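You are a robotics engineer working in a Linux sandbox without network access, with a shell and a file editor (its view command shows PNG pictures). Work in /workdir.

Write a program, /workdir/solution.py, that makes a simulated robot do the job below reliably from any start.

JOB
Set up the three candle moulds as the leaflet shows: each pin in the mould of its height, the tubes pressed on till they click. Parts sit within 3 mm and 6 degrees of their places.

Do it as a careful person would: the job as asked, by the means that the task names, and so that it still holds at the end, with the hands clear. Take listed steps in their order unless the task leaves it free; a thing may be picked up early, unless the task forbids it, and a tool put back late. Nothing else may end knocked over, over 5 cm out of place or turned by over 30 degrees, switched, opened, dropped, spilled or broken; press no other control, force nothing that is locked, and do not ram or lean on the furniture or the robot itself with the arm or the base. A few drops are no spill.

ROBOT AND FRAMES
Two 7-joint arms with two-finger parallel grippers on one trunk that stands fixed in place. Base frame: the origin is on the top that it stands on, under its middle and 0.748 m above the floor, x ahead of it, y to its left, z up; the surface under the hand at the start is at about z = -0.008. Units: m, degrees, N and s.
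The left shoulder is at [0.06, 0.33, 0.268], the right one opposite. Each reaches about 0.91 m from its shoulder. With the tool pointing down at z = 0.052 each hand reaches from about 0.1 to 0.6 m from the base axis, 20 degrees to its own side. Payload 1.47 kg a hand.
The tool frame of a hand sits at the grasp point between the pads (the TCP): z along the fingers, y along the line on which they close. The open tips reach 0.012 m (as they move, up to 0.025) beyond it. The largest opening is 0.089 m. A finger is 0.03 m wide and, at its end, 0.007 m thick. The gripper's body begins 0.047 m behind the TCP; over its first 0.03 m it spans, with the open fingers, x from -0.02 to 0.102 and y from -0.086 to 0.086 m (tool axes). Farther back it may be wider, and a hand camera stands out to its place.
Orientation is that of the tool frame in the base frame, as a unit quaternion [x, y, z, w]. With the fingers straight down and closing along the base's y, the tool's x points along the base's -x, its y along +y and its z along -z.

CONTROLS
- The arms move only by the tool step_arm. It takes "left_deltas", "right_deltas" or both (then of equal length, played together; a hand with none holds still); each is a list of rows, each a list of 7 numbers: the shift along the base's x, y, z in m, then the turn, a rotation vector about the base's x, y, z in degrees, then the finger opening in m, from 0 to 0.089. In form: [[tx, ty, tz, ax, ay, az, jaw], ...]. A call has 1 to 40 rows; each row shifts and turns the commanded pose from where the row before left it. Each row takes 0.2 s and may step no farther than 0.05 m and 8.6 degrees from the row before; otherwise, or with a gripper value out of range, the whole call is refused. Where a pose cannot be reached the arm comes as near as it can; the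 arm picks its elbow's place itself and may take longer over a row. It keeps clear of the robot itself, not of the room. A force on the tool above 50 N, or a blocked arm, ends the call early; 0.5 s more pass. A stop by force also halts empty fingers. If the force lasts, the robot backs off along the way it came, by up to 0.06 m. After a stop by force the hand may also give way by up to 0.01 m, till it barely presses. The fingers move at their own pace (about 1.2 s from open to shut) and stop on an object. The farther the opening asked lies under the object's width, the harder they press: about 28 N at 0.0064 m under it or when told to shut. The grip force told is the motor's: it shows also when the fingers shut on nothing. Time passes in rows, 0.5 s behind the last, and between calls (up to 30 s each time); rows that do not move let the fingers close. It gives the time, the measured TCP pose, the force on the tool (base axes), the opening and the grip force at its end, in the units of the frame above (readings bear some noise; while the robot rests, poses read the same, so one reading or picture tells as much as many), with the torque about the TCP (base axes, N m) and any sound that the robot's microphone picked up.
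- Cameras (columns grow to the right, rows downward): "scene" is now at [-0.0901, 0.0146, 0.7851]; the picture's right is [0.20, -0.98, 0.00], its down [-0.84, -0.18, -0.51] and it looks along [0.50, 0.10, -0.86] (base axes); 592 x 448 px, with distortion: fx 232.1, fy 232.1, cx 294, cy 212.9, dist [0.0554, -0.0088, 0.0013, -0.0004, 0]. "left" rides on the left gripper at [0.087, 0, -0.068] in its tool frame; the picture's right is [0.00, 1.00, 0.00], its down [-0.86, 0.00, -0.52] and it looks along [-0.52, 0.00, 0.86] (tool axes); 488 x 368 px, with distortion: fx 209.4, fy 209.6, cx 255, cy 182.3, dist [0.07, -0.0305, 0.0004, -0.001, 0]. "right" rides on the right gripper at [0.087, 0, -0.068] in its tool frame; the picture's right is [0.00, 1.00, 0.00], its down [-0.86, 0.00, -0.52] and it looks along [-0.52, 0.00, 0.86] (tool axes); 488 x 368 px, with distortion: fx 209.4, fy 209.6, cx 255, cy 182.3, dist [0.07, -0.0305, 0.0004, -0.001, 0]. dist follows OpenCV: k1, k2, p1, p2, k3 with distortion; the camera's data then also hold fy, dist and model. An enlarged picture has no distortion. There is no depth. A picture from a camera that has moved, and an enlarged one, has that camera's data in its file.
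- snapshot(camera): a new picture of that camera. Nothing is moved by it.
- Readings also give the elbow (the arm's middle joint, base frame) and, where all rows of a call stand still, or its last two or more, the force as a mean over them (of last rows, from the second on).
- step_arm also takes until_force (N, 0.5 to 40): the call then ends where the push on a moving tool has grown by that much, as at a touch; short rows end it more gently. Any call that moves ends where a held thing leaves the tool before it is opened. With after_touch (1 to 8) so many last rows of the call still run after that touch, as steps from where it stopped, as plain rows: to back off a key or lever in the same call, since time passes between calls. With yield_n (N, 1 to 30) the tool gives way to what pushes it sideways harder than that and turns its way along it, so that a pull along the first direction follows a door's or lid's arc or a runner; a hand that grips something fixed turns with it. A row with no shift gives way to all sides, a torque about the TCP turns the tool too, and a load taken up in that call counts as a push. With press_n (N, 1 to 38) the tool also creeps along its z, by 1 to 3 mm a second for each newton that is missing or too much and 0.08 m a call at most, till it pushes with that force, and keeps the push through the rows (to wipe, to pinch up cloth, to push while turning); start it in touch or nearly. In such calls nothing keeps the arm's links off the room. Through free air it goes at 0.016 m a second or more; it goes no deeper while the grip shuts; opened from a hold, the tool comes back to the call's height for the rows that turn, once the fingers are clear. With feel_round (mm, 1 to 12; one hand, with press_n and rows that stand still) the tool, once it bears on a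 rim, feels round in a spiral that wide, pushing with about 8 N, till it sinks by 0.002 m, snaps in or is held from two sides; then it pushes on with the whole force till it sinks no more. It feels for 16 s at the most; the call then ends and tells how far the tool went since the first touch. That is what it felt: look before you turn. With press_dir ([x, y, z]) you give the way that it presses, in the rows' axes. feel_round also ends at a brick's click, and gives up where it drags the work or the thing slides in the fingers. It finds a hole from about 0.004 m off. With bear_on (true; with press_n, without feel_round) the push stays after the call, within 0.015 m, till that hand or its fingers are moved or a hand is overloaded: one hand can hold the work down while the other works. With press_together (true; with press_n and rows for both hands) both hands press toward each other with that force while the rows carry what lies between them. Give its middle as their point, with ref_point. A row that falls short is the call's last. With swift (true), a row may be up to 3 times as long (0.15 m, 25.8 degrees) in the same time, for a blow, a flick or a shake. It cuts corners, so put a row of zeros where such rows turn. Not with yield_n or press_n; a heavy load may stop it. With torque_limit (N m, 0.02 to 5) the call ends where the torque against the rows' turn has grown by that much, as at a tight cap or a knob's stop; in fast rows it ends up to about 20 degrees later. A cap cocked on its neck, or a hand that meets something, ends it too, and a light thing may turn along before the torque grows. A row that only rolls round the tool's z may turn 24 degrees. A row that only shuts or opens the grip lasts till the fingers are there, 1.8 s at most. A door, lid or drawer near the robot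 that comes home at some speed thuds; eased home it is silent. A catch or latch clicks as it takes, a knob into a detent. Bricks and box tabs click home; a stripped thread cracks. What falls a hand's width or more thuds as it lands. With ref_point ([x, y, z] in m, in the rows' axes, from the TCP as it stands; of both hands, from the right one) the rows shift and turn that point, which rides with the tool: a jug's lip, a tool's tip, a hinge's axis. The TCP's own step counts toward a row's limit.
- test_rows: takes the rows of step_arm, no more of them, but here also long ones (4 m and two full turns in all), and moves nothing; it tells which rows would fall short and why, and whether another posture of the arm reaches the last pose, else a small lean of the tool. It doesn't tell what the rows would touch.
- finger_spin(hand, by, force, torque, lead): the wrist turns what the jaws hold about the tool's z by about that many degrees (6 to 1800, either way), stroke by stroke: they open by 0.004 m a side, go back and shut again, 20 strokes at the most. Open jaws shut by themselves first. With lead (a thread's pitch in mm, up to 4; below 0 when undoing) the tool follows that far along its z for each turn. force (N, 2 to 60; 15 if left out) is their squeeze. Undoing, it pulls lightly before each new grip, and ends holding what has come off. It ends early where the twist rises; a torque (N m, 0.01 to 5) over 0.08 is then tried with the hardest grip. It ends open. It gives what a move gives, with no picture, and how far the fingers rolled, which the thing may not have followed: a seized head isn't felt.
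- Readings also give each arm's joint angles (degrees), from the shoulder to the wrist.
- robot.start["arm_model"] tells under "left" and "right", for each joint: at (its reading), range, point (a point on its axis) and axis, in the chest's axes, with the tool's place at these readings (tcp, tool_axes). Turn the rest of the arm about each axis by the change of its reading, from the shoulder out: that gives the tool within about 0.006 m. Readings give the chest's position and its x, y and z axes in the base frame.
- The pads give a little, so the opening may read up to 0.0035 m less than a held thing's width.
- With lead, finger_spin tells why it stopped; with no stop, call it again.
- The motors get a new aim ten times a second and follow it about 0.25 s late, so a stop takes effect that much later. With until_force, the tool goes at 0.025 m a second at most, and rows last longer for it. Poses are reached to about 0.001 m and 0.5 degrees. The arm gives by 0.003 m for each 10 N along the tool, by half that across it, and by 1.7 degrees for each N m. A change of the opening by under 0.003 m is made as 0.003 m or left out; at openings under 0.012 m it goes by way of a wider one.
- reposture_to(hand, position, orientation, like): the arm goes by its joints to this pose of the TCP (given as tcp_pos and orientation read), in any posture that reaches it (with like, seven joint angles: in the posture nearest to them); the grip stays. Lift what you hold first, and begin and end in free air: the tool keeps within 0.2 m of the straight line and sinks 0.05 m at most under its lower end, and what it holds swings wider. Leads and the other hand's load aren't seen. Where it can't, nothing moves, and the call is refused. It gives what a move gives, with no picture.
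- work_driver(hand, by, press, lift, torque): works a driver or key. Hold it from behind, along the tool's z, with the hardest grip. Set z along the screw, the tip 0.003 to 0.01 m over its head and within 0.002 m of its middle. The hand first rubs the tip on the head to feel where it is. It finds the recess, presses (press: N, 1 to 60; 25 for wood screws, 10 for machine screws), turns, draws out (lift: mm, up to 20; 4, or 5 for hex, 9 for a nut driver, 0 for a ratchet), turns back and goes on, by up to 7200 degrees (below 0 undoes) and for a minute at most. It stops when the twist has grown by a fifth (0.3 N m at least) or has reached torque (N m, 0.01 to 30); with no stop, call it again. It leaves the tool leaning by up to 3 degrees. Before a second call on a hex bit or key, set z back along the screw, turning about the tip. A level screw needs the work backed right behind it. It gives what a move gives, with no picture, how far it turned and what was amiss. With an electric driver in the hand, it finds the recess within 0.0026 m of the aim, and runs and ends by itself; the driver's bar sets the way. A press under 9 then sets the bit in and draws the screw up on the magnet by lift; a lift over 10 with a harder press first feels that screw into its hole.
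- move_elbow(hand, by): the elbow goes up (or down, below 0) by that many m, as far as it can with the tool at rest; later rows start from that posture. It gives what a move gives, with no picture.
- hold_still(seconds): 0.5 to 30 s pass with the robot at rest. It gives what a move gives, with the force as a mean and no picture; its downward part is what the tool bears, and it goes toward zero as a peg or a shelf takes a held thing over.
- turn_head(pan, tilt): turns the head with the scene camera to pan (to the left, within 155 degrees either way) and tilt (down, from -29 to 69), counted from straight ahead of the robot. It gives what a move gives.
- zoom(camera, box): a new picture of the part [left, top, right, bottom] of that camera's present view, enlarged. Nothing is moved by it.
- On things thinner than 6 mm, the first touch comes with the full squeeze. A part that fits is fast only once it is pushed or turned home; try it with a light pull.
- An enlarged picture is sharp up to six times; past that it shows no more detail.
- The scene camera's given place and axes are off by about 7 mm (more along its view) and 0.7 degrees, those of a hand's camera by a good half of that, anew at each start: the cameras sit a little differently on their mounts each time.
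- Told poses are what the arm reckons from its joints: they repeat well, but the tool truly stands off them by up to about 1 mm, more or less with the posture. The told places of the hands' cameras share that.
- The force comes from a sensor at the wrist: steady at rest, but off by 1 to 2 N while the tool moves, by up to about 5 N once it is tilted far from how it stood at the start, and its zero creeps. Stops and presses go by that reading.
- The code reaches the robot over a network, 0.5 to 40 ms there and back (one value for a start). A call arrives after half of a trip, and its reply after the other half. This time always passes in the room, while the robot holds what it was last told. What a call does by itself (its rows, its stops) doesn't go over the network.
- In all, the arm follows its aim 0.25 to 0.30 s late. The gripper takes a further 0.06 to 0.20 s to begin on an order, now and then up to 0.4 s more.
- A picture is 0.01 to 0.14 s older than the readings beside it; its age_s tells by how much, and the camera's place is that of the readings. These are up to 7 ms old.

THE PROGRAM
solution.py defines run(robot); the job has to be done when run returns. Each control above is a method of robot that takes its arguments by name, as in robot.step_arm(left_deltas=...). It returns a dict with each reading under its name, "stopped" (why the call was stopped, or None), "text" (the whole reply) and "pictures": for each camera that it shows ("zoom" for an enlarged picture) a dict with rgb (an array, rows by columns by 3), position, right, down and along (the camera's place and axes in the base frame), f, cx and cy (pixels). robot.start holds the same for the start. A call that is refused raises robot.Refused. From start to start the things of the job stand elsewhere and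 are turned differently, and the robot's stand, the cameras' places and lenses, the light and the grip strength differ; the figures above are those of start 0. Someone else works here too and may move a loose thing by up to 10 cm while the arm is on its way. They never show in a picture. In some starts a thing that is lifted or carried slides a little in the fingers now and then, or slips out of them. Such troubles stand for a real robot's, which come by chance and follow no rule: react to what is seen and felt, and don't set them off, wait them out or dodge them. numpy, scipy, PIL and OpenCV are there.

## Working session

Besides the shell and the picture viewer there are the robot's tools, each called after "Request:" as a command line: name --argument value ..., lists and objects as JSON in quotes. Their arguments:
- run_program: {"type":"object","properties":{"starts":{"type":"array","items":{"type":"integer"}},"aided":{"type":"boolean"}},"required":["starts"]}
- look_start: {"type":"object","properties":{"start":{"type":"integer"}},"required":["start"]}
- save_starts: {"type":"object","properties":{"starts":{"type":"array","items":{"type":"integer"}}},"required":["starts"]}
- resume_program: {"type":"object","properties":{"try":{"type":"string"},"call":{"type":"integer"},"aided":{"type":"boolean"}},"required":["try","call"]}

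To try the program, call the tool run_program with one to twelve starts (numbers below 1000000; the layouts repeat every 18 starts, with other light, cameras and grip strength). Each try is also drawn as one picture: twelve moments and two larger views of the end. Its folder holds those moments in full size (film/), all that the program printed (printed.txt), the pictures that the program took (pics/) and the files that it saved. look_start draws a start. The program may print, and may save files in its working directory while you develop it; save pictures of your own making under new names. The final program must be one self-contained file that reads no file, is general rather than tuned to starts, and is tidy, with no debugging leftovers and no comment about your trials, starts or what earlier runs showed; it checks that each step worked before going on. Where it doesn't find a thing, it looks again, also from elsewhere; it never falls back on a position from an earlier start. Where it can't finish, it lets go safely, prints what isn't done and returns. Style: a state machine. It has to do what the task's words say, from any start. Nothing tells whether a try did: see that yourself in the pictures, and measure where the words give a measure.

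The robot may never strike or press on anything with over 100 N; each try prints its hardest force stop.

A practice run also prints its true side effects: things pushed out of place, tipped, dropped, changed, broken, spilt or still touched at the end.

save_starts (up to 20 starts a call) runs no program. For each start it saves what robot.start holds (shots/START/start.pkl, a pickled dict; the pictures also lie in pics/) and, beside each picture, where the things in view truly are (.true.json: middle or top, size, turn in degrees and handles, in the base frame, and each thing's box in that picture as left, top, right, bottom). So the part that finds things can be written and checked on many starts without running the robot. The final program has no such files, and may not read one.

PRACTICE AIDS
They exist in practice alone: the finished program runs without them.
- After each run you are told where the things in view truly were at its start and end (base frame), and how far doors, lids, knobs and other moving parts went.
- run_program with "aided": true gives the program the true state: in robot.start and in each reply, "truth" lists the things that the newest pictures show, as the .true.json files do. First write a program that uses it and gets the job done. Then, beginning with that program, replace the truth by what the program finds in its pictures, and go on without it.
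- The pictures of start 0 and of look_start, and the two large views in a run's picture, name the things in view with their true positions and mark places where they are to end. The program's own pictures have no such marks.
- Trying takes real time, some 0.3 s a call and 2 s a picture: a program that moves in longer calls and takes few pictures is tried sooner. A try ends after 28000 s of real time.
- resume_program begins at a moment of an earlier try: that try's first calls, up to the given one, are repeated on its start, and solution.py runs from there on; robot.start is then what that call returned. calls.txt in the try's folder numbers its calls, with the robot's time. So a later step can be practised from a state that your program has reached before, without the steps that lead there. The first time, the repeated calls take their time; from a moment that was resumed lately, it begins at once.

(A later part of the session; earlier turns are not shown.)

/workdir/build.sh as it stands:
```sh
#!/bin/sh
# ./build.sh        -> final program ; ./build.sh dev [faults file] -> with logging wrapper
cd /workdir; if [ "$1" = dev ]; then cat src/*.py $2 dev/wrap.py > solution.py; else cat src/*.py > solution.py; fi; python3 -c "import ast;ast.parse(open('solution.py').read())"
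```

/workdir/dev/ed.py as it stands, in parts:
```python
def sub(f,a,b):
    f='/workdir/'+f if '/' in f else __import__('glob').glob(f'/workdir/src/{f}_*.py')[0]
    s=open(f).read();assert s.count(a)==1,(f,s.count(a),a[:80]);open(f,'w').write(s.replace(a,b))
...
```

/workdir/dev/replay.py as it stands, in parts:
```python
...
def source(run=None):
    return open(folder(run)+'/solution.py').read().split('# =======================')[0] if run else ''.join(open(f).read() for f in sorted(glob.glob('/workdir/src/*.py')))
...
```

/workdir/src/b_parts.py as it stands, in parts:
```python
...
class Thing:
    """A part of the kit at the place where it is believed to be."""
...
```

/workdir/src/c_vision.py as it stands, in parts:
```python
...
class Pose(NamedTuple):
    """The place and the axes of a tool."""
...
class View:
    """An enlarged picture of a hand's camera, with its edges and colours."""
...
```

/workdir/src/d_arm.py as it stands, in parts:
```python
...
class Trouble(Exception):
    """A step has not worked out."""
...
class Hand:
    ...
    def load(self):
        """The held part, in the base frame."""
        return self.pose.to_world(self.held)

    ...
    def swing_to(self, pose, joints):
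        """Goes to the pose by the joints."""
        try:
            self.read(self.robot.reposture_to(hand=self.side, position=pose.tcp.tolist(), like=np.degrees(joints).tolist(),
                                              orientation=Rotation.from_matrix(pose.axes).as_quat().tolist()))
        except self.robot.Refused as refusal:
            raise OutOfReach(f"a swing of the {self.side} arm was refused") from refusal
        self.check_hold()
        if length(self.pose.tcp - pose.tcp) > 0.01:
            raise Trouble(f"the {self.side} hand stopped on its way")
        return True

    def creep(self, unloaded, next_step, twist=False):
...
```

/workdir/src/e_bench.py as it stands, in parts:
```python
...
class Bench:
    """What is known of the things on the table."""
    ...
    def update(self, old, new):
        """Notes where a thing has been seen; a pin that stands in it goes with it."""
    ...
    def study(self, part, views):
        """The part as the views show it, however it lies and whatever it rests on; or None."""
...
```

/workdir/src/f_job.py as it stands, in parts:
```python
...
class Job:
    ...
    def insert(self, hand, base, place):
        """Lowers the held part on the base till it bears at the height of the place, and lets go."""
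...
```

```bash
cd /workdir && sed -n 1,330p src/f_job.py
```

```text
# ---------------------------------------------------------------------- job

SETBACKS_ALLOWED = 8
PIN_HOPS = np.array([(0, 0), (2.5, 0), (-2.5, 0), (0, 2), (0, -2), (5, 0), (-5, 0), (7.5, 0), (-7.5, 0)]) * MM
KEYS = list(itertools.product(KINDS, range(3)))

# The middles of the regions that cover the table within the arms' reach.
MIDDLE, LEFT, RIGHT = grid([0.32], [0.1, 0.39, -0.22], [0])
REGIONS = np.vstack([MIDDLE, LEFT, RIGHT, grid([0.1, 0.48], [-0.1, 0.15], [0]), grid([0.2], [-0.4, 0.5], [0])])


class State(enum.Enum):
    RISE = enum.auto()
    SURVEY = enum.auto()
    CHOOSE = enum.auto()
    FIND = enum.auto()
    PICK = enum.auto()
    HAND_OVER = enum.auto()
    MOUNT = enum.auto()
    PRESS = enum.auto()
    VERIFY = enum.auto()
    LET_GO = enum.auto()
    FINAL_CHECK = enum.auto()
    WITHDRAW = enum.auto()
    DONE = enum.auto()


class Job:
    """The state machine. Each state is a method of the same name, which returns the next state."""

    def __init__(self, robot):
        self.hands = self.left, self.right = Hand(robot, "left"), Hand(robot, "right")
        self.bench = Bench([hand.arm for hand in self.hands])
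        self.hand, self.key = self.left, None
        self.surveyed, self.sought, self.clicked, self.checked = False, set(), set(), set()
        self.last_seen, self.taken_from = {}, {}
        self.setbacks = dict.fromkeys([None, *KEYS], 0)

    def run(self):
        state = State.RISE
        while state is not State.DONE:
            try:
                state = getattr(self, state.name.lower())()
            except Trouble as trouble:
                print(f"Setback in {state.name}: {trouble}.")
                self.setbacks[self.key] += 1
                if isinstance(trouble, Dropped):
                    self.last_seen[trouble.part.key] = trouble.part.middle
                state = {State.LET_GO: State.CHOOSE, State.WITHDRAW: State.DONE}.get(state, State.LET_GO)
        undone = [f"{SIZES[size]} {kind}" for kind, size in KEYS if (kind, size) not in self.bench.mounted]
        print(f"Not done: {', '.join(undone)}." if undone else "All three moulds are set up.")

    # Moving about

    def other(self, hand):
        return self.right if hand is self.left else self.left

    def nearer(self, point):
        return min(self.hands, key=lambda hand: abs(hand.arm.distance(point) - 0.38))

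    def park(self, hand):
        if not hand.parked:
            self.set_wrist(hand, PARKED)
            self.swing_over(hand, hand.arm.forward(PARKED)[0], PARKED)
            hand.parked = True

    def set_wrist(self, hand, posture):
        """Turns the wrist over, or back, if the posture needs that."""
        if is_turned_over(posture) != is_turned_over(hand.joints):
            for joints in WRIST_TURN if is_turned_over(posture) else WRIST_TURN[::-1]:
                self.swing_over(hand, hand.arm.forward(joints)[0], joints)

    def travel(self, hand, goal, *later):
        """Takes the hand to the goal, with the other one out of its way."""
        self.park(self.other(hand))
        self.cross(hand, goal, *later)

    def cross(self, hand, goal, *later):
        """Takes the hand to the goal, in a posture that also reaches the later poses."""
        posture = hand.arm.posture_for(goal, *later)
        if posture is None:
            raise OutOfReach(f"the {hand.side} hand does not reach {goal.tcp.round(2)}")
        hand.parked = False
        self.set_wrist(hand, posture)
        start = hand.pose
        if difference(start, goal.at_height(start.tcp[2])) < 15:
            hand.move(start.no_lower(goal.tcp[2]), goal.no_lower(start.tcp[2]), goal)
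        else:
            self.swing_over(hand, goal, hand.arm.solve(goal, posture))

    def crossing(self, hand, start, end):
        """The lowest clear height for a swing between two sets of joint angles, and the angles at its end; or None."""
        arm = hand.arm
        ends = [(arm.forward(joints)[0], joints) for joints in (start, end)]
        for height in np.arange(min(pose.tcp[2] for pose, _ in ends), 0.42, 0.025):
            first, last = (arm.settle(pose.no_lower(height), joints) for pose, joints in ends)
            if first is None or last is None:
                break
            if self.bench.is_clear(hand.boxes(), (arm.forward(joints)[0] for joints in np.linspace(first, last, 28))):
                return height, last
        return None

    def swing_over(self, hand, goal, joints):
        """Goes up, across by the joints, and down. If need be, the hand is rolled over the middle of the table."""
        station = WRIST_TURN[-1 if is_turned_over(joints) else 0]
        for stops in ([], [np.r_[station[:6], end[6]] for end in (hand.joints, joints)]):
            route = [hand.joints, *stops, joints]
            crossings = [self.crossing(hand, *leg) for leg in zip(route, route[1:])]
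            if all(crossings):
                break
        else:
            raise OutOfReach(f"the {hand.side} hand has no clear way to {goal.tcp.round(2)}")
        for pose, (height, end) in zip([*(hand.arm.forward(stop)[0] for stop in stops), goal], crossings):
            if height > hand.pose.tcp[2] + 4 * MM:
                hand.move(hand.pose.at_height(height))
            hand.swing_to(pose.no_lower(height - 4 * MM), end)
        if hand.pose.tcp[2] > goal.tcp[2] + 2 * MM:
            hand.move(goal)

    def enter(self, hand, ways, jaw):
        """Takes the hand to the first pose of the least awkward of the ways. Gives that way's last pose."""
        def cost(way):
            return (sum(self.bench.awkwardness(hand, pose, jaw, obstacles) for pose in way)
                    + length(turn_between(hand.pose.axes, way[0].axes)) / 1000)

        obstacles = self.bench.obstacles()
        for way in itertools.islice((way for way in sorted(ways, key=cost) if hand.arm.reaches(*way)), 4):
            with contextlib.suppress(OutOfReach):
                self.travel(hand, *way)
                return way[-1]
        raise OutOfReach(f"the {hand.side} hand does not get to {ways[0][0].tcp.round(2)}")

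    # Looking about

    def overviews(self, hand, centre):
        """Views of a region from high up on three sides, each taken when it is asked for."""
        for side in (-100, 0, 100):
            try:
                self.travel(hand, hand.viewpoint(flat(centre), hand.arm.azimuth(centre) - side * hand.outward))
            except OutOfReach:
                continue
            yield hand.look(flat(centre), 2.3 * REGION)

    def close_views(self, hand, thing, rise=0.0):
        """Two views of a thing from different sides, with the tool just over it or by the rise higher."""
        over = self.bench.standoff(flat(thing.middle) + UP * (thing.hull[:, 2].max() + 0.05 + rise))
        yaw, span = heading(hand.pose.axes[:, 0]), 0.07 + 0.7 * thing.height
        ways = [[Pose(over, pointing_down(yaw + first + by)) for by in steps(0, last, 25)]
                for first in range(0, 360, 20) for last in (100, -100)]
        second = self.enter(hand, ways, hand.width)
        view = hand.look(thing.middle, span)
        self.travel(hand, second)
        return [view, hand.look(thing.middle, span)]

    def locate_plate(self, hand):
        bench = self.bench
        known = [bench.plate.foot] if bench.plate else []
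        level = bench.table + PLATE_THICKNESS * MM * bench.plate.scale if known else bench.table
        for centre in [*known, *(REGIONS + UP * level)]:
            for view in self.overviews(hand, centre):
                plate = find_plate([view], centre, bench.plate.scale if known else None)
                if plate:
                    bench.move_plate(plate.moved(UP * (level - plate.foot[2])))
                    return view
        raise Trouble("the plate is not to be seen")

    def calibrate(self, hand):
        """Measures the plate, and how the hand's camera sits on its mount, by views from all round and a touch.

        The left hand goes first; the right hand's heights are then made to agree with it.
        """
        bench = self.bench
        views = [self.locate_plate(hand)]
        plate = rough = bench.plate
        bench.back = plate.foot[0] + 0.13
        azimuth = hand.arm.azimuth(plate.foot)

        def view_from(yaw, aside, height):
            spot = bench.standoff(plate.foot + attitude(azimuth) @ [0, aside, height])
            self.travel(hand, Pose(spot, pointing_down(azimuth + yaw)))
            return hand.look(plate.foot, 0.1 + 0.7 * height)

        hand.set_jaw(0.04)
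        views += [view_from(*place) for place in ((-130, 0.05, 0.2), (0, 0, 0.16), (130, -0.05, 0.2))]
        plate = fit(plate, views, freedom((20, 20, 5), (FIXED, FIXED, 5), 0.05), 15 * MM, mount_error=hand.mount_error)
        between_rings = plate.to_world(plate.shape.seats[:2].mean(0)) + UP * finger_reach(hand.width)
        poses = [Pose(between_rings, pointing_down(heading(plate.axes[:, 0]) + by)) for by in (0, 180)]
        touch = self.enter(hand, descents(poses, 0.04), hand.width)
        if not hand.feel(touch.backed(-0.025), pace=0.002):
            raise Trouble("the plate is not to be felt")
        plate = plate.moved(UP * (hand.pose.tcp[2] - between_rings[2]))
        hand.move(hand.pose.backed(0.04))
        hand.set_jaw(FULL_OPENING)
        views += [view_from(yaw, 0, 0.07) for yaw in (110, 0, -110)]
        plate = fit(plate, views, freedom((20, 20, FIXED), (FIXED, FIXED, 5), 0.05), 8 * MM, mount_error=hand.mount_error)
        if min(rate(plate, [view]) for view in views) < 2 * SEEN:
            hand.mount_error[:] = 0
            raise Trouble("the views of the plate disagree")
        if hand is self.right:
            hand.height_error += plate.foot[2] - rough.foot[2]
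            plate = plate.moved(UP * (rough.foot - plate.foot))
        bench.move_plate(plate)
        hand.move(hand.pose.backed(0.12))

    def region_views(self, hand, centre):
        """Views of the region round the centre, by which the places of the loose parts there are checked."""
        hand.set_jaw(FULL_OPENING)
        views = list(self.overviews(hand, centre))
        if not views:
            raise OutOfReach(f"the {hand.side} hand cannot look at {centre.round(2)}")
        for part in self.bench.loose() if len(views) > 1 else []:
            if length(flat(part.middle - centre)) < REGION and not self.bench.follow(part, views, 0.03):
                self.forget(part.key)
        return views

    def inspect(self, hand, part, rise=0.0):
        """The part as two close views show it near where it should be, or None."""
        hand.set_jaw(max(hand.jaw, 0.05))
        views, holder = self.close_views(hand, part, rise), self.bench.holder(part)
        return self.bench.pin_in(holder, views) if holder else self.bench.study(part, views)

    def search_region(self, centre, refuted):
        """Looks closely at what resembles the wanted part round the centre. Gives the part, or None."""
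        bench = self.bench
        with contextlib.suppress(OutOfReach):
            views = self.region_views(self.nearer(centre), centre)
            candidates = bench.candidates([self.key], centre, views, [2 * MM, 12 * MM])
            for part in itertools.islice((part for part in candidates if bench.is_new(part, refuted)), 3):
                refuted.append(part)
                seen = self.inspect(self.nearer(part.middle), part, 0.025)
                if seen and seen.score > PLAINLY_SEEN and bench.is_new(seen):
                    return seen
        return None

    def forget(self, key):
        if key in self.bench.parts:
            self.last_seen[key] = self.bench.parts.pop(key).middle
        self.bench.mounted.discard(key)

    def note(self, seen):
        """Notes what is seen where the wanted part was sought, and tells whether it is that part.

        If it is another pin, the two have been taken for each other.
        """
        bench = self.bench
        self.forget(self.key)
        if not seen or seen.key in bench.mounted:
            return False
        mistaken = bench.parts.get(seen.key)
        if mistaken:
            bench.parts[self.key] = Thing(*self.key, mistaken.foot, mistaken.axes, mistaken.scale)
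        bench.parts[seen.key] = seen
        return seen.key == self.key

    # States

    def rise(self):
        for hand in self.hands:
            hand.move(hand.pose.no_lower(0.33).shifted([-0.02, 0, 0]))
        return State.SURVEY

    def survey(self):
        """Finds the plate, then the parts on the trays beside it."""
        bench = self.bench
        for hand in self.hands:
            self.calibrate(hand)
        for hand, centre, kinds in ((self.right, RIGHT, ("tube", "cap")), (self.left, LEFT, ("plug", "pin"))):
            keys = [key for key in KEYS if key[0] in kinds]
            self.last_seen.update(dict.fromkeys(keys, centre))
            for part in bench.candidates(keys, centre, self.region_views(hand, centre), [2 * MM]):
                if (part.score > PLAINLY_SEEN or bench.holder(part)) and bench.is_new(part):
                    bench.parts.setdefault(part.key, part)
        bench.back = max([bench.back] + [part.middle[0] + 0.02 for part in bench.loose()])
        self.surveyed = True
        return State.CHOOSE

    def choose(self):
        """Takes the leaflet's steps in their order, and within a step the part that lies most free."""
        bench = self.bench
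        if not self.surveyed:
            return State.SURVEY if self.setbacks[None] < 3 else State.WITHDRAW
        undone = [key for key in KEYS if key not in bench.mounted]
        given_up = {size for kind, size in undone if self.setbacks[kind, size] >= SETBACKS_ALLOWED}
        undone = [key for key in undone if key[1] not in given_up]
        if not undone:
            return State.FINAL_CHECK
        step = [key for key in undone if key[0] == undone[0][0]]
        missing = sorted((key for key in step if key not in bench.parts), key=self.setbacks.get)
        step = [key for key in step if key in bench.parts]
        if missing and not (step and missing[0] in self.sought):
            self.key = missing[0]
            return State.FIND
        pressed = step[0][0] == "tube"
        placed = [key for key in step if bench.sits(bench.parts[key], 2.4 if pressed else 1)]
        if placed:
            self.key, self.hand = placed[0], self.nearer(bench.parts[placed[0]].foot)
            return State.PRESS if pressed else State.VERIFY
        self.key = min(step, key=lambda key: self.best_grasp(bench.parts[key])[0] + self.setbacks[key] + 0.2 * key[1])
        return State.PICK

    def find(self):
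        """Looks round the part's last place, then over the whole table."""
        bench, last, seen, refuted = self.bench, self.last_seen[self.key], None, []
        if length(flat(last - bench.place(*self.key).foot)) < 0.04:
            self.locate_plate(self.nearer(bench.plate.foot))
            place = bench.place(*self.key)
            seen = self.inspect(self.nearer(place.foot), place, 0.025)
        for centre in [last, *REGIONS]:
            seen = seen or self.search_region(centre, refuted)
        if not self.note(seen):
            self.sought.add(self.key)
            self.setbacks[self.key] += 1
            raise Trouble(f"the {bench.place(*self.key)} is not to be seen")
        return State.CHOOSE

    def grasp_cost(self, part, hand, grasp, obstacles):
        """A pin is best taken so that the pads straighten it, and a cap so that there is room to put it on."""
        bench, place = self.bench, self.bench.place(*part.key)
        mounting = hand if righted(part).axis[2] > 0.75 else self.other(hand)
        cost = (bench.awkwardness(hand, grasp.pose, grasp.opening, obstacles) + hand.arm.distance(part.middle)
                + 5 * (mounting.arm.distance(place.foot) > 0.69))
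        if bench.holder(part):
            cost += 0.03 * np.degrees(part.axis @ grasp.pose.axes[:, 0]) ** 2
        if part.kind == "cap" and mounting is hand:
            goal = placing(grasp.pose.to_tool(part), place, grasp.pose.axes)
            cost += min(bench.awkwardness(hand, goal.rolled(by), grasp.opening, obstacles) for by in (0, 180))
        return cost
```

```bash
cd /workdir && sed -n 331,700p src/f_job.py; cat dev/grab_study.py; cat dev/replay.py
```

```text
    def best_grasp(self, part):
        """The cost, the hand and the grasp of the easiest way to take a part."""
        obstacles = self.bench.obstacles()
        options = [(self.grasp_cost(part, hand, grasp, obstacles), hand, grasp)
                   for hand in self.hands if hand.arm.distance(part.middle) < 0.72
                   for grasp in grasps(part, self.bench.table)]
        for cost, hand, grasp in sorted(options, key=lambda option: option[0]):
            if hand.arm.reaches(grasp.pose, grasp.pose.backed(0.11)):
                return cost, hand, grasp
        return np.inf, None, None

    def plan_grasp(self):
        part = self.bench.parts[self.key]
        _, hand, grasp = self.best_grasp(part)
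        if hand is None:
            raise OutOfReach(f"no hand reaches the {part}")
        self.hand = hand
        return grasp

    def look_at_part(self, distance, rolls):
        """Looks at the part that is to be taken, and at its neighbours, with the hand rolled from the grasp."""
        bench, grasp = self.bench, self.plan_grasp()
        hand, part = self.hand, bench.parts[self.key]
        over = Pose(bench.standoff(grasp.pose.backed(distance).tcp), grasp.pose.axes)
        try:
            self.enter(hand, [[*map(over.rolled, steps(roll, 0, 27)), grasp.pose] for roll in rolls], grasp.opening)
        except OutOfReach:
            hand.failed_poses.append(grasp.pose)
            raise
        hand.set_jaw(max(grasp.opening, 0.06))
        view = hand.look(part.middle, 0.06 + 1.2 * distance)
        if not bench.follow(part, [view], 0.03):
            self.forget(self.key)
            raise Trouble(f"the {part} is not where it was")
        for other in bench.loose():
            if other.key != self.key and view.shows((bench.holder(other) or other).hull).mean() > 0.7:
                bench.follow(other, [view], 0.03)
        return view

    def approach(self):
        """Looks at the part from the side and from over it, till both looks agree on where it lies."""
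        bench = self.bench
        for _ in range(4):
            views = [self.look_at_part(0.11, (80, -80))]
            before = bench.parts[self.key]
            views.append(self.look_at_part(0.045, [0]))
            part = bench.parts[self.key]
            spread = angle(*(flat(view.eye - part.middle) for view in views))
            if spread > 45 and apart(before, part) < 6 * MM and bench.follow(part, views, 3 * MM):
                return views
            if spread > 45 and not bench.holder(part):
                bench.update(part, bench.study(part, views) or part)
        raise Trouble(f"the {before} does not lie still")

    def pick(self):
        bench, views = self.bench, self.approach()
        holder = bench.holder(bench.parts[self.key])
        if holder and not self.note(bench.pin_in(holder, views)):
            raise Trouble(f"the {bench.place(*self.key)} is not in this {holder.kind}")
        grasp = self.plan_grasp()
        hand, part = self.hand, righted(bench.parts[self.key])
        if difference(hand.pose, grasp.pose.backed(0.045)) > 10:
            self.travel(hand, grasp.pose.backed(0.045), grasp.pose)
        hand.set_jaw(grasp.opening)
        if hand.feel(grasp.pose.backed(0.045), grasp.pose):
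            # The tips need room to swing in, but have to stay down on the table to get a lying pin.
            room = max(finger_reach(grasp.width) - finger_reach(grasp.opening), 0) + 0.3 * MM
            hand.move(hand.pose.backed(-MM if part.kind == "pin" else room))
        if hand.pose.tcp[2] > grasp.pose.tcp[2] + 6 * MM or not hand.take(part, grasp.width):
            hand.failed_poses += [grasp.pose, grasp.pose.rolled(180)]
            hand.set_jaw(grasp.opening)
            hand.move(grasp.pose.backed(0.06))
            raise Trouble(f"the fingers did not get round the {part}")
        self.forget(self.key)
        self.taken_from.setdefault(self.key, part.middle)
        hand.move(hand.pose.backed(0.03), pace=0.01)
        return State.MOUNT if hand.held.axis[2] < -0.75 else State.HAND_OVER

    def meeting(self, giver, taker):
        """The giver's pose and the taker's grasp for passing the part on, as low as there is room."""
        bench = self.bench
        axes = pointing_down(90 * giver.outward, -angle(UP, -giver.held.axis) / 2)
        for height, y, side in grid(steps(0.15, 0.3, 0.03), [bench.plate.foot[1] - 0.16, 0], [1, -1]):
            pose = Pose(np.array([0.33, y, bench.table + height]), axes)
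            part = pose.to_world(giver.held)
            across = unit(np.cross(-part.axis, [side, 0, 0]))
            grasp = end_grasp(part, np.c_[np.cross(across, -part.axis), across, -part.axis])
            ways = (giver, [pose, pose.backed(0.09)]), (taker, [grasp.pose, grasp.pose.backed(0.11)])
            if all(bench.is_clear(hand.boxes(), poses) and hand.arm.reaches(*poses) for hand, poses in ways):
                return pose, grasp
        raise OutOfReach("the hands cannot meet")

    def hand_over(self):
        """Passes a part that is held by its side or its foot to the other hand, which takes it by its top."""
        giver, taker = self.hand, self.other(self.hand)
        sight_load(giver, giver.look(giver.load.middle, 0.11))
        taker.set_jaw(2 * giver.held.radius + 20 * MM)
        pose, grasp = self.meeting(giver, taker)
        self.travel(giver, pose, pose.backed(0.09))
        self.cross(taker, grasp.pose.backed(0.11), grasp.pose)
        try:
            for distance in (0.07, 0.035):
                taker.move(grasp.pose.backed(distance))
                giver.rest()
                sight_load(giver, taker.look(giver.load.middle, 0.11))
                grasp = end_grasp(giver.load, swing(grasp.pose.axes[:, 2], -giver.load.axis) @ grasp.pose.axes)
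            if taker.feel(grasp.pose.backed(0.03), grasp.pose) or not taker.take(giver.load, grasp.width):
                taker.set_jaw(grasp.opening)
                raise Trouble(f"the {taker.side} hand did not get hold of the {giver.held}")
        except Trouble:
            taker.move(grasp.pose.backed(0.11))
            raise
        self.hand = taker
        giver.release()
        giver.move(pose.backed(0.09))
        taker.rest()
        return State.MOUNT

    def sight_base(self, hand, base, reach=MM):
        """Looks at the held part and at what it goes on, which it may hide. Gives the latter, or None if it is gone."""
        bench = self.bench
        view = hand.look((hand.load.middle + base.top) / 2, 0.09 + 0.5 * length(hand.load.top - base.top))
        sight_load(hand, view)
        seen = bench.sight(base, [view], reach, [hand.load])
        if seen:
            bench.update(base, seen)
            return seen
        return base if rate(bench.plate, [view], [*bench.things(), hand.load]) > 1.6 * SEEN and reach == MM else None

    def line_up(self, hand, base, place):
        """Brings the held part just over the base. Gives the base as it is seen from there, or None."""
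        pin = self.bench.parts["pin", place.size] if place.kind in ("tube", "cap") else base
        nearest = placing(hand.held, place, hand.pose.axes)
        turns = range(0, 360, 180 if place.kind == "cap" else 15)
        poses = [placing(hand.held, place, turn(UP, by) @ nearest.axes) for by in turns]
        goal = self.enter(hand, descents(poses, pin.top[2] - place.foot[2] + 0.03), hand.width + 16 * MM)
        base = self.sight_base(hand, base, 12 * MM)
        if not base:
            return None
        entry = flat(base.top) + UP * ((pin if place.kind == "cap" else base).top[2] + 7 * MM)
        hover = placing(hand.held, place.moved(entry - place.foot), goal.axes)
        if hand.feel(hover.no_lower(hand.pose.tcp[2]), hover, pace=0.005):
            raise Trouble(f"something is in the way of the {place}")
        return self.sight_base(hand, base)

    def thread(self, hand, tube, place):
        """Brings the cap's hub over the tip of the leaning pin, and with it to the middle of the tube.

        Gives the tube as it is seen from there, or None.
        """
        pin = self.bench.parts["pin", place.size]
        views = self.close_views(hand, pin.moved(UP * 0.4 * pin.height))
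        foot = pin.foot + flat((self.bench.sight(tube, views, hiding=[hand.load]) or tube).foot - pin.foot)
        lean = flat(standing_pin(pin.size, foot, pin.scale, views, [tube]).top - foot)
        tube = self.line_up(hand, tube, place)
        if not tube:
            return None
        on_rim = placing(hand.held, place.moved(tube.top - place.foot), hand.pose.axes)
        aside = on_rim.shifted(0.85 * lean + UP * 4 * MM)
        if hand.feel(aside.no_lower(hand.pose.tcp[2]), aside, on_rim.shifted(UP * 3 * MM), pace=0.002):
            hand.move(hand.pose.backed(0.02))
            raise Trouble(f"the {place} has missed its pin")
        return self.sight_base(hand, tube) or tube

    def insert(self, hand, base, place):
        """Lowers the held part on the base till it bears at the height of the place, and lets go."""
        slack = {"plug": 4.8, "pin": 6, "tube": 6, "cap": 3}[place.kind] * MM
        hover = hand.pose.tcp[2]
        for hop in PIN_HOPS if place.kind == "pin" else np.zeros((3, 2)):
            goal = placing(hand.held, place.moved(flat(base.top - place.foot)), hand.pose.axes)
            goal, unloaded = goal.shifted(flat(goal.axes[:, :2] @ hop)), hand.wrench
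            below = goal.tcp[2] - 6 * MM
            touched = hand.feel(goal.no_lower(hover), goal.at_height(below), pace=0.002)
            if hand.pose.tcp[2] > goal.tcp[2] + slack:
                entered = max(hand.pose.tcp[2] - 4 * MM, goal.tcp[2] + slack - MM)
                if place.kind == "pin":
                    hand.push(unloaded, 7.0, entered)
                else:
                    hand.edge_in(unloaded, entered)
                touched = hand.feel(hand.pose.at_height(below), pace=0.002)
            if touched and hand.pose.tcp[2] < goal.tcp[2] + slack:
                if place.kind == "plug":
                    hand.push(unloaded, 7.5, below - MM, twist=True)
                self.bench.parts[place.key] = hand.load.moved(UP * max(place.foot[2] - hand.load.foot[2], 0))
                hand.release()
                return hand.move(hand.pose.backed(0.045), pace=0.015)
            hand.move(hand.pose.no_lower(hover), pace=0.01)
            base = self.sight_base(hand, base) or base
        hand.move(hand.pose.backed(0.02))
        raise Trouble(f"the {place} does not go home")

    def mount(self):
        bench, hand, place = self.bench, self.hand, self.bench.place(*self.key)
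        bring, clicks = self.thread if place.kind == "cap" else self.line_up, hand.clicks
        base = bring(hand, bench.base(*self.key), place)
        if not base:
            self.locate_plate(hand)
            place = bench.place(*self.key)
            base = bring(hand, bench.base(*self.key), place)
        if not base:
            base = bench.base(*self.key)
            bench.mounted -= {base.key, ("pin", base.size)} if base.kind == "plug" else {base.key}
            raise Trouble(f"the {base} is not to be seen")
        self.insert(hand, base, place)
        if hand.clicks > clicks:
            self.clicked.add(self.key)
        return State.PRESS if place.kind == "tube" else State.VERIFY

    def press(self):
        """Presses a tube on with the fingertips on its rim, till it clicks."""
        hand, tube = self.hand, self.bench.parts[self.key].facing(UP)
        if self.key in self.clicked:
            return State.VERIFY
        jaw = 2 * tube.radius - 9 * MM
        yaw, clicks = heading(hand.pose.axes[:, 0]), hand.clicks
        tops = [Pose(tube.top, pointing_down(yaw + by)).backed(finger_reach(jaw)) for by in range(0, 360, 30)]
        top = self.enter(hand, descents(tops, 0.025), jaw)
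        hand.set_jaw(jaw)
        unloaded = hand.wrench
        if hand.feel(top.backed(-8 * MM), pace=0.002) and hand.pose.tcp[2] < top.tcp[2] + 6 * MM:
            hand.push(unloaded, 39.0, top.tcp[2] - 14 * MM)
        hand.move(top.backed(0.025))
        if hand.clicks > clicks:
            self.clicked.add(self.key)
        return State.VERIFY

    def verify(self):
        """Sees that the part sits as the leaflet shows."""
        bench, part = self.bench, self.bench.parts[self.key]
        seen, unheard = self.inspect(self.hand, part), part.kind == "tube" and self.key not in self.clicked
        if not self.note(seen) or not bench.sits(seen, 0.45 if unheard else 1):
            self.clicked.discard(self.key)
            raise Trouble(f"the {part} is not in its place")
        bench.parts[self.key] = seen.facing(UP).moved(UP * (bench.place(*self.key).middle - seen.middle))
        bench.mounted.add(self.key)
        return State.CHOOSE

    def let_go(self):
        """Sets down what a hand still holds."""
        for hand in self.hands:
            if hand.held:
                self.set_down(hand)
        return State.CHOOSE

    def set_down(self, hand):
        bench, part = self.bench, hand.held
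        stands = [holder for holder in bench.free_holders() if holder.kind == "stand"]
        try:
            if part.kind == "pin" and not part.lies and stands:
                place = Thing(*part.key, stands[0].foot, np.eye(3), part.scale)
                stand = self.line_up(hand, stands[0], place)
                if stand:
                    return self.insert(hand, stand, place)
            spot = self.taken_from[part.key]
            poses = [Pose(flat(spot - pointing_down(yaw) @ part.middle) + UP * (bench.table + part.hull[:, 2].max()),
                          pointing_down(yaw)) for yaw in range(0, 360, 30)]
            self.enter(hand, descents(poses, 0.05), hand.width + 16 * MM)
        finally:
            if hand.held:
                hand.move(Pose(hand.pose.tcp, swing(hand.pose.axes[:, 2], -UP) @ hand.pose.axes))
            while hand.held and not hand.feel(hand.pose.shifted(-0.1 * UP)):
                pass
            if hand.held:
                bench.parts[part.key] = hand.load
                hand.release()
                hand.move(hand.pose.backed(0.05))

    def final_check(self):
        """Looks once more at the top part of each mould."""
        for size in set(range(3)) - self.checked:
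            self.checked.add(size)
            built = [(kind, size) for kind in KINDS if (kind, size) in self.bench.mounted]
            if built and built[-1] != self.key:
                self.key = built[-1]
                return State.VERIFY
        return State.WITHDRAW

    def withdraw(self):
        for hand in self.hands:
            self.park(hand)
        return State.DONE


def run(robot):
    Job(robot).run()
"""collects the inputs of study() for lying pins from runs -> /tmp/pinstudy.pkl"""
import sys;sys.path.insert(0,'dev')
from replay import *
out=[]
for run,upto in (('028_start82',420),('028_start79',480),('028_start81',420),('034_start83',318)):
    def prep(G):
        vi=G['View'].__init__
        def init(s,*a): vi(s,*a);s.args=(a[0],a[1].copy(),tuple(a[2]),a[3])
        G['View'].__init__=init;G['print']=lambda *a:None
        o=G['Bench'].study;ji=G['Job'].__init__
        def jin(s,r): G['BOT']=r;ji(s,r)
        G['Job'].__init__=jin
        def st(b,part,views):
            if part.kind=='pin':
                d=lambda t:(t.kind,t.size,t.foot,t.axes,t.scale)
                out.append(dict(run=run,n=G['BOT'].n,part=d(part),views=[v.args for v in views],things=[d(t) for t in b.things()],table=b.table,truth=G['BOT'].truth()[('short','medium','long')[part.size]+' wick pin']))
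            return o(b,part,views)
        G['Bench'].study=st
    replay(run,upto,prepare=prep)
pickle.dump(out,open('dev/pinstudy.pkl','wb'));print(len(out))
"""replay(run, upto, src=None): re-run the run's own program (or the current src) on its recorded replies; stops before call upto+1. Returns (globals, job, robot)."""
import pickle, glob, cv2, numpy as np, sys
np.set_printoptions(precision=1, suppress=True, linewidth=200)
class Stop(BaseException): pass
class Refused(Exception): pass
def unpack(r):
    r=dict(r);r['pictures']={c:dict(p,rgb=cv2.imdecode(p['rgb'],-1)) for c,p in r.get('pictures',{}).items()};return r
def folder(run): return sorted(glob.glob(f'/workdir/runs/*{run}'))[-1]
class Bot:
    Refused=Refused
    def __init__(s,run,upto):
        d=pickle.load(open(folder(run)+'/rec.pkl','rb'));s.start=unpack(d['start']);s.calls=d['calls'];s.n=0;s.upto=upto
    def truth(s,n=None):
        T={}
        for r in [s.start]+[c[2] for c in s.calls[:n or s.n]]:
            t=None if isinstance(r,str) else r.get('truth')
            if t: T.update({x['name']:x for x in (t['things'] if isinstance(t,dict) else t)})
        return T
    def __getattr__(s,m):
        def call(**k):
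            if s.n>=s.upto: raise Stop
            mm,kk,r=s.calls[s.n]
            if mm!=m: print('DIVERGED at',s.n+1,m,mm);raise Stop
            s.n+=1
            if isinstance(r,str): raise Refused(r)
            return unpack(r)
        return call
def source(run=None):
    return open(folder(run)+'/solution.py').read().split('# =======================')[0] if run else ''.join(open(f).read() for f in sorted(glob.glob('/workdir/src/*.py')))
def replay(run,upto,current=False,prepare=None):
    G={'__name__':'sol'};exec(source(None if current else run),G)
    if prepare: prepare(G)
    bot=Bot(run,upto);job=G['Job'](bot)
    try: job.run()
    except Stop:
        tb=sys.exc_info()[2];bot.frames={}
        while tb: bot.frames[tb.tb_frame.f_code.co_name]=tb.tb_frame.f_locals;tb=tb.tb_next
    return G,job,bot
```

```bash
cd /workdir && cat dev/ed.py && python3 - <<'E'
import sys;sys.path.insert(0,'dev')
from ed import *
sub('d','''            raise Trouble(f"the {self.side} hand stopped on its way")
        return True
''','''            raise Trouble(f"the {self.side} hand stopped on its way")
''')
E
cat > dev/pinstudy.py <<'E'
import sys,time;sys.path.insert(0,'dev')
from replay import *
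G={'__name__':'s'};exec(source(),G);globals().update({k:v for k,v in G.items() if k!='__name__'})
D=pickle.load(open('dev/pinstudy.pkl','rb'))
def setup(d):
    views=[View(p,m,Pose(*po),j) for p,m,po,j in d['views']]
    b=Bench([]);b.table=d['table']
    for t in d['things']:
        t=Thing(*t)
        if t.kind=='stand': b.stands.append(t)
        else: b.parts[t.key]=t
    return b,Thing(*d['part']),views
if __name__=='__main__':
  for d in D:
    b,part,views=setup(d);t0=time.time()
    s=b.study(part,views);tr=d['truth'];m=np.array(tr.get('middle',tr.get('top')))
    print(d['run'],d['n'],part,'guess off',(part.middle-m)*1000,'->',None if s is None else ((s.middle-m)*1000,round(s.score,2),s.axis*100),round(time.time()-t0,1))
E
python3 dev/pinstudy.py
```

```text
def sub(f,a,b):
    f='/workdir/'+f if '/' in f else __import__('glob').glob(f'/workdir/src/{f}_*.py')[0]
    s=open(f).read();assert s.count(a)==1,(f,s.count(a),a[:80]);open(f,'w').write(s.replace(a,b))
def between(f,a,z,b):
    """replace from the start of a up to (not including) z"""
    f='/workdir/'+f if '/' in f else __import__('glob').glob(f'/workdir/src/{f}_*.py')[0]
    s=open(f).read();assert s.count(a)==1,(f,s.count(a),a[:80]);i=s.index(a);j=s.index(z,i+1) if z else len(s);open(f,'w').write(s[:i]+b+s[j:])Traceback (most recent call last):
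  File "/workdir/dev/pinstudy.py", line 17, in <module>
    print(d['run'],d['n'],part,'guess off',(part.middle-m)*1000,'->',None if s is None else ((s.middle-m)*1000,round(s.score,2),s.axis*100),round(time.time()-t0,1))
                                            ~~~~~~~~~~~^~
TypeError: unsupported operand type(s) for -: 'float' and 'NoneType'
```

```bash
cd /workdir && python3 -c "
import pickle
D=pickle.load(open('dev/pinstudy.pkl','rb'))
for d in D: print(d['run'],d['n'],d['truth'])
"; cat dev/wrap.py
```

```text
028_start82 201 {'name': 'short wick pin', 'centre': [0.382, 0.157, -0.008], 'size': [0.004, 0.004, 0.069], 'yaw': -22.0, 'tilt': 90, 'foot_top_z': [-0.01, -0.005]}
028_start82 225 {'name': 'medium wick pin', 'centre': [0.26, 0.477, -0.004], 'size': [0.004, 0.004, 0.085], 'yaw': -147.0, 'tilt': 90, 'foot_top_z': [-0.007, -0.001]}
028_start82 256 {'name': 'long wick pin', 'centre': [0.22, 0.115, 0.003], 'size': [0.004, 0.004, 0.101], 'yaw': -166.0, 'tilt': 90, 'foot_top_z': [0.0, 0.006]}
028_start82 359 {'name': 'short wick pin', 'centre': [0.379, 0.153, -0.008], 'size': [0.004, 0.004, 0.069], 'yaw': -23.0, 'tilt': 90, 'foot_top_z': [-0.01, -0.005]}
028_start79 267 {'name': 'medium wick pin', 'centre': [0.272, 0.15, -0.007], 'size': [0.004, 0.004, 0.08], 'yaw': -77.0, 'tilt': 90, 'foot_top_z': [-0.009, -0.004]}
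028_start79 413 {'name': 'medium wick pin', 'centre': [0.272, 0.15, -0.007], 'size': [0.004, 0.004, 0.08], 'yaw': -77.0, 'tilt': 90, 'foot_top_z': [-0.009, -0.004]}
034_start83 175 {'name': 'long wick pin', 'centre': [0.266, 0.451, 0.051], 'size': [0.004, 0.004, 0.098], 'yaw': -97.0, 'tilt': 3, 'foot_top_z': [0.002, 0.1]}
034_start83 183 {'name': 'long wick pin', 'centre': [0.266, 0.451, 0.051], 'size': [0.004, 0.004, 0.098], 'yaw': -97.0, 'tilt': 3, 'foot_top_z': [0.002, 0.1]}
034_start83 210 {'name': 'long wick pin', 'centre': [0.266, 0.451, 0.051], 'size': [0.004, 0.004, 0.098], 'yaw': -97.0, 'tilt': 3, 'foot_top_z': [0.002, 0.1]}
034_start83 277 {'name': 'long wick pin', 'centre': [0.266, 0.452, 0.051], 'size': [0.004, 0.004, 0.098], 'yaw': -97.0, 'tilt': 3, 'foot_top_z': [0.002, 0.1]}
034_start83 289 {'name': 'long wick pin', 'centre': [0.266, 0.452, 0.051], 'size': [0.004, 0.004, 0.098], 'yaw': -97.0, 'tilt': 3, 'foot_top_z': [0.002, 0.1]}


# ======================= development wrapper (never part of the final program)
import pickle as _pk, traceback as _tb, time as _time
np.set_printoptions(precision=1, suppress=True, linewidth=200)
_NAME={'plug':'%s mould plug','tube':'%s mould tube','cap':'%s centring cap','pin':'%s wick pin'}
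def _name(k,i): return _NAME[k]%(('short','medium','long') if k=='pin' else SIZES)[i] if k in _NAME else 'mould plate' if k=='plate' else ''
_FAULTS=globals().get('FAULTS')
def R_M(s): return s.state=='MOUNT' and s.job.key[0]=='cap'
class _Rec:
    def __init__(s,robot):
        s.r=robot;s.start=robot.start;s.Refused=robot.Refused;s.f=open('log.txt','w');s.calls=[];s.T={};s.t=0;s.n=0;s.job=None;s.state='';s.quiet=False;s.note(robot.start)
    def log(s,*a): print(*a,file=s.f,flush=True)
    def note(s,r):
        t=r.get('truth')
        if t: s.T.update({x['name']:dict(x,n=s.n) for x in (t['things'] if isinstance(t,dict) else t)})
    def pack(s,r):
        r=dict(r);r['pictures']={c:dict(p,rgb=cv2.imencode('.png',p['rgb'])[1]) for c,p in r.get('pictures',{}).items()};return r
    def err(s,t):
        if t is None: return 'None'
        x=s.T.get(_name(*t.key));o=f'{t} {t.middle/MM} tilt {angle(t.axis,UP):.1f} sc {t.score:.2f}'
        if x and x['n']>=s.n-1:
            o+=f" err {(t.middle-x['centre'])/MM} ttilt {x['tilt']}"
            if t.kind=='cap': o+=f" spinerr {wrap(heading(t.axes[:,0])-x['yaw'],180):.1f}"
        return o
    def __getattr__(s,m):
        def call(**k):
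            s.n+=1
            try: r=(_FAULTS and _FAULTS(s,m,k)) or getattr(s.r,m)(**k)
            except s.Refused as e:
                s.calls.append((m,k,str(e)));s.log(f'  #{s.n} REFUSED',m,np.round(k.get('position',0),3).tolist(),np.round(k.get('like',0)),e);raise
            s.calls.append((m,k,s.pack(r) if m=='zoom' else {a:b for a,b in r.items() if a!='pictures'}));s.note(r);s.t=r.get('time_s',s.t)
            h=k.get('hand') or k.get('camera') or ('left' if 'left_deltas' in k else 'right' if 'right_deltas' in k else s.job.hand.side)
            known=('tcp_pos','orientation','wrist_force','moment','grip_width','gripper_force','joint angles','elbow','chest','head pan','pictures','text','truth','time_s','stopped','joints allow','mean force','stops so','of its own')
            x={a:b for a,b in r.items() if not any(q in a for q in known)} or ''
            if m=='zoom': s.log(f'  #{s.n} zoom',h[0],x)
            else: s.log(f"  #{s.n} {s.t}",h[0],m[:4]+'?'*('until_force' in k),np.array(r[h+'_tcp_pos'])/MM,'yaw %.0f'%heading(Rotation.from_quat(r[h+'_orientation']).as_matrix()[:,0]),np.round(r[h+'_joint angles']).astype(int) if m[0]=='r' else '','F',r[h+'_wrist_force'],r[h+'_moment'] if R_M(s) else '','w %.1f/%.0f'%(r[h+'_grip_width']/MM,r[h+'_gripper_force']),'TOUCH' if 'changed by as' in (r['stopped'] or '') else (r['stopped'] or '')[11:85],x)
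            return r
        return call
def run(robot):
    R=_Rec(robot)
    def hook(owner,name,after=None,before=None):
        f=owner[name] if isinstance(owner,dict) else getattr(owner,name)
        f=getattr(f,'orig',f)
        def g(*a,**k):
            if before: before(*a,**k)
            r=f(*a,**k)
            if after: after(r,*a,**k)
            return r
        g.orig=f
        if isinstance(owner,dict): owner[name]=g
        else: setattr(owner,name,g)
    def enter(j,n): R.state=n;n!='CHOOSE' and R.log('==',n,j.key,'t',R.t,'cpu %.0f'%_time.process_time())
    for st in State:
        if st is not State.DONE: hook(Job,st.name.lower(),before=lambda j,n=st.name:enter(j,n))
    hook(Bench,'sight',lambda r,b,t,*a,**k:R.quiet or R.log('    sight',R.err(r) if r else f'{t} NOT SEEN','moved',(r.middle-t.middle)/MM if r else ''))
    hook(globals(),'sight_load',lambda r,h,v:R.log('    load',R.err(h.load),'in tool',h.held.foot/MM,np.degrees(h.held.axis[:2])))
    hook(globals(),'standing_pin',lambda r,*a:(r.score>.12 or R.state=='MOUNT') and R.log('    pin',R.err(r)))
    hook(Bench,'candidates',lambda r,b,keys,*a:[R.log('    cand',R.err(p),'new' if b.is_new(p) else '') for k in keys for p in [q for q in r if q.key==k][:1 if len(keys)>1 else 5]])
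    hook(Bench,'study',lambda r,b,t,v:(setattr(R,'quiet',False),R.log('    study',R.err(r))),before=lambda *a:setattr(R,'quiet',True))
    hook(Bench,'move_plate',lambda r,b,p:R.log('    plate',R.err(p),'yaw %.1f scale %.3f table %.1f'%(heading(p.axes[:,0]),p.scale,b.table/MM),[(x['size'][0]/.28,x['foot_top_z'],x['yaw']) for n,x in R.T.items() if n=='mould plate']))
    hook(Job,'calibrate',lambda r,j,h:R.log('    mount error',h.mount_error[:3]/MM,np.degrees(h.mount_error[3:])))
    hook(Job,'best_grasp',lambda r,j,p:R.state=='PICK' and r[1] and R.log('    grasp cost %.2f spare %.0f'%(r[0],(r[2].opening-r[2].width)/MM)))
    hook(Hand,'release',before=lambda h:R.log('    release %.1f high'%((h.load.foot[2]-R.job.bench.place(*h.held.key).foot[2])/MM)))
    globals()['print']=lambda *a,**k:(__import__('builtins').print(*a,**k) if k else (__import__('builtins').print(f'[{R.n}]',*a),R.log('PRINT',*a)))
    try:
        R.job=Job(R);R.job.run()
        if R.T:
            R.note(robot.snapshot(camera='scene'));p=R.T['mould plate'];s=p['size'][0]/.28;A=attitude(p['yaw']);out=[]
            for k,i in KEYS:
                x=R.T.get(_name(k,i))
                if x: out.append(f"{k}{i}{((np.array(x['centre'])-p['centre'])@A/MM-[(i-1)*92*s,0,0])[:2].round().astype(int)}z{(x['foot_top_z'][0]-p['foot_top_z'][0])/MM-s*(10+dict(plug=0,pin=7,tube=7,cap=TUBE_LENGTH[i]-1)[k]):.0f}t{x['tilt']}"+(f"y{wrap(x['yaw']-p['yaw'],180):.0f}" if k=='cap' else ''))
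            R.log('END',*out)
    except Exception:
        R.log(_tb.format_exc());print('CRASH',_tb.format_exc()[-600:])
    finally:
        _pk.dump(dict(start=R.pack(robot.start),calls=R.calls),open('rec.pkl','wb'))
```

```bash
cd /workdir && sed -i "s/tr.get('middle',tr.get('top'))/tr['centre']/" dev/pinstudy.py && python3 dev/pinstudy.py
```

```text
028_start82 201 small pin guess off [-0.5 -0.  -2. ] -> (array([-0.3,  0.1, -0.5]), 0.62, array([39.3, 92. , -0.4])) 3.9
028_start82 225 medium pin guess off [ 0.3 -0.6 -1.3] -> (array([-0.2,  0.2, -1.2]), 0.63, array([-53.8,  84.2,   4.1])) 4.0
028_start82 256 large pin guess off [-3.1  2.5 -5.4] -> (array([-0.3,  0.4,  0.6]), np.float64(0.52), array([-25.5,  96.7,  -0. ])) 4.1
028_start82 359 small pin guess off [ 0.4  0.8 -0.6] -> (array([0.4, 0.2, 0.7]), np.float64(0.63), array([39.8, 91.7, -0.8])) 3.9
028_start79 267 medium pin guess off [-161.7 -100.7   10. ] -> (array([-166.1,  -97.5,    9.9]), np.float64(0.53), array([-8.2, 99.7, -0.3])) 4.0
028_start79 413 medium pin guess off [-1.2 -1.1  3. ] -> (array([-1.2, -0.8,  2. ]), 0.47, array([97.9, 20.4,  1.5])) 3.8
034_start83 175 large pin guess off [165.1 -92.1 -41.2] -> None 3.8
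034_start83 183 large pin guess off [-177.1 -460.7  -40. ] -> None 3.8
034_start83 210 large pin guess off [ 133.6 -734.1  -48.2] -> (array([ 130.7, -726.8,  -27. ]), np.float64(0.33), array([ 96.3, -15.9, -21.8])) 3.9
034_start83 277 large pin guess off [   2.8 -731.9  -48.6] -> None 3.7
034_start83 289 large pin guess off [169.9 -81.8 -48.1] -> (array([168.7, -63.1, -39.3]), np.float64(0.33), array([16.2, 96.6, 20.2])) 3.8
```

```bash
cd /workdir && python3 dev/lint.py; ./build.sh dev
```

```text
attrs never read set()
unknown attrs set()
long lines [] total 1840
```

Request:
run_program --starts '[83,84]' --aided true

```text
start 83: the program ran to its end; ended at 825 s after 466 calls; force stops 0; side effects: none; picture: runs/035_start83/film.png
truly, at the start (base frame, m): mould plate middle [0.254, 0.184, 0.006], turned -19.0 degrees; small mould plug middle [0.375, 0.44, 0.013], turned -97.0 degrees; short wick pin middle [0.261, 0.382, 0.036], turned -97.0 degrees; small centring cap middle [0.28, -0.238, 0.009], turned -91.0 degrees; medium mould plug middle [0.366, 0.36, 0.013], turned -97.0 degrees; medium wick pin middle [0.277, 0.524, 0.044], turned -97.0 degrees; medium centring cap middle [0.282, -0.162, 0.009], turned -91.0 degrees; large mould plug middle [0.385, 0.519, 0.013], turned -97.0 degrees; long wick pin middle [0.266, 0.452, 0.051], turned -97.0 degrees; large centring cap middle [0.284, -0.086, 0.009], turned -91.0 degrees; small mould tube middle [0.446, -0.32, 0.015], turned -67.0 degrees; medium mould tube middle [0.388, -0.088, 0.035], turned -91.0 degrees; large mould tube middle [0.386, -0.165, 0.043], turned -91.0 degrees; leaflet middle [0.594, 0.194, 0.131], turned -86.0 degrees; tube tray middle [0.334, -0.163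, 0.004], turned -91.0 degrees; yellow t-shirt middle [0.58, -0.26, 0.032], its own corners (two of the hem, then the upper outer ends) [[0.483, -0.29, 0.001], [0.575, -0.295, -0.001], [0.647, -0.334, 0.002], [0.548, -0.164, -0.001]], the middle of its top edge [0.676, -0.222, 0.009], 23% lying open
truly, at the end (base frame, m): mould plate middle [0.254, 0.184, 0.006], turned -19.0 degrees; small mould plug middle [0.165, 0.215, 0.019], turned 147.0 degrees; small centring cap middle [0.165, 0.216, 0.066], turned 161.0 degrees; medium mould plug middle [0.254, 0.185, 0.019], turned -111.0 degrees; medium centring cap middle [0.254, 0.185, 0.081], turned -19.0 degrees; large mould plug middle [0.343, 0.154, 0.019], turned -106.0 degrees; long wick pin middle [0.343, 0.154, 0.065], turned -101.0 degrees; large centring cap middle [0.343, 0.154, 0.096], turned -19.0 degrees; small mould tube middle [0.165, 0.215, 0.041], turned -148.0 degrees; medium mould tube middle [0.254, 0.185, 0.049], turned -63.0 degrees; large mould tube middle [0.343, 0.154, 0.056], turned -95.0 degrees; plug tray middle [0.329, 0.445, 0.008], turned -97.0 degrees; creased cotton square middle [0.473, 0.907, 0.138], its own corners [[0.298, 1.06, 0.14], [0.287, 0.794, 0.138], [0.631, 0.769, 0.141], [0.642, 1.035, 0.139]], 100% lying open
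[465] All three moulds are set up.

start 84: the program ran to its end; ended at 851 s after 441 calls; force stops 0; side effects: none; picture: runs/035_start84/film.png
truly, at the start (base frame, m): mould plate middle [0.232, 0.196, 0.004], turned 177.0 degrees; small mould plug middle [0.354, 0.409, 0.01], turned -90.0 degrees; small centring cap middle [0.361, -0.234, 0.007], turned -3.0 degrees; medium mould plug middle [0.354, 0.333, 0.01], turned -90.0 degrees; medium centring cap middle [0.272, -0.229, 0.007], turned -3.0 degrees; large mould plug middle [0.354, 0.485, 0.01], turned -90.0 degrees; large centring cap middle [0.183, -0.225, 0.007], turned -3.0 degrees; small mould tube middle [0.365, -0.145, 0.024], turned -3.0 degrees; medium mould tube middle [0.188, -0.136, 0.032], turned -3.0 degrees; large mould tube middle [0.314, -0.353, 0.018], turned -160.0 degrees; leaflet middle [0.542, 0.099, 0.128], turned -93.0 degrees; yellow t-shirt middle [0.518, -0.296, 0.03], its own corners (two of the hem, then the upper outer ends) [[0.42, -0.323, -0.001], [0.511, -0.331, -0.003], [0.582, -0.372, 0.0], [0.489, -0.199, -0.003]], the middle of its top edge [0.615, -0.262, 0.006], 23% lying open; tube tray middle [0.274, -0.185, 0.001], turned -3.0 degrees
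truly, at the end (base frame, m): mould plate middle [0.232, 0.196, 0.004], turned 177.0 degrees; small centring cap middle [0.322, 0.192, 0.06], turned 177.0 degrees; medium mould plug middle [0.232, 0.196, 0.016], turned -77.0 degrees; medium centring cap middle [0.232, 0.196, 0.075], turned -4.0 degrees; large mould plug middle [0.142, 0.201, 0.016], turned 75.0 degrees; large centring cap middle [0.183, -0.225, 0.007], turned -3.0 degrees; small mould tube middle [0.322, 0.192, 0.037], turned -64.0 degrees; medium mould tube middle [0.232, 0.196, 0.044], turned -3.0 degrees; large mould tube middle [0.142, 0.201, 0.051], turned -150.0 degrees; tube tray middle [0.274, -0.185, 0.001], turned -3.0 degrees; yellow t-shirt middle [0.518, -0.296, 0.03], its own corners (two of the hem, then the upper outer ends) [[0.42, -0.323, -0.001], [0.511, -0.331, -0.003], [0.582, -0.372, 0.0], [0.489, -0.199, -0.003]], the middle of its top edge [0.615, -0.262, 0.006], 23% lying open; plug tray middle [0.31, 0.409, 0.006], turned -90.0 degrees; creased cotton square middle [0.448, 0.874, 0.136], its own corners [[0.279, 1.032, 0.138], [0.259, 0.767, 0.136], [0.602, 0.73, 0.139], [0.622, 0.996, 0.137]], 100% lying open; iron heat dial middle [0.095, 0.88, 0.216], turned to 0.0 degrees (shut 0.0, open 270.0); ironing board middle [0.445, 0.875, -0.306], turned -3.0 degrees; iron middle [0.096, 0.895, 0.212], turned -93.0 degrees
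truly, parts that move: iron heat dial turns from 0 (shut) to 270 (open) degrees: 0 at the start, 0 to 0 on the way, 0 at the end
[440] Setback in PICK: the right hand does not get to [ 0.2 -0.2  0.1].
[440] Setback in PICK: the right hand does not get to [ 0.2 -0.2  0.1].
[440] Setback in PICK: the left hand does not get to [ 0.2 -0.2  0.1].
[440] Setback in PICK: the right hand does not get to [ 0.2 -0.2  0.1].
[440] Setback in PICK: the left hand does not get to [ 0.2 -0.2  0.1].
[440] Setback in PICK: the right hand does not get to [ 0.2 -0.2  0.1].
[440] Setback in PICK: the left hand does not get to [ 0.2 -0.2  0.1].
[440] Setback in PICK: the left hand does not get to [ 0.2 -0.2  0.1].
[440] Setback in VERIFY: the left hand does not get to [0.3 0.2 0.1].
[440] Setback in VERIFY: the left hand does not get to [0.2 0.2 0.1].
[440] Setback in VERIFY: the left hand does not get to [0.2 0.2 0.1].
[440] Setback in WITHDRAW: the right hand has no clear way to [ 0.2 -0.2  0.2].
[440] Not done: large cap.
```

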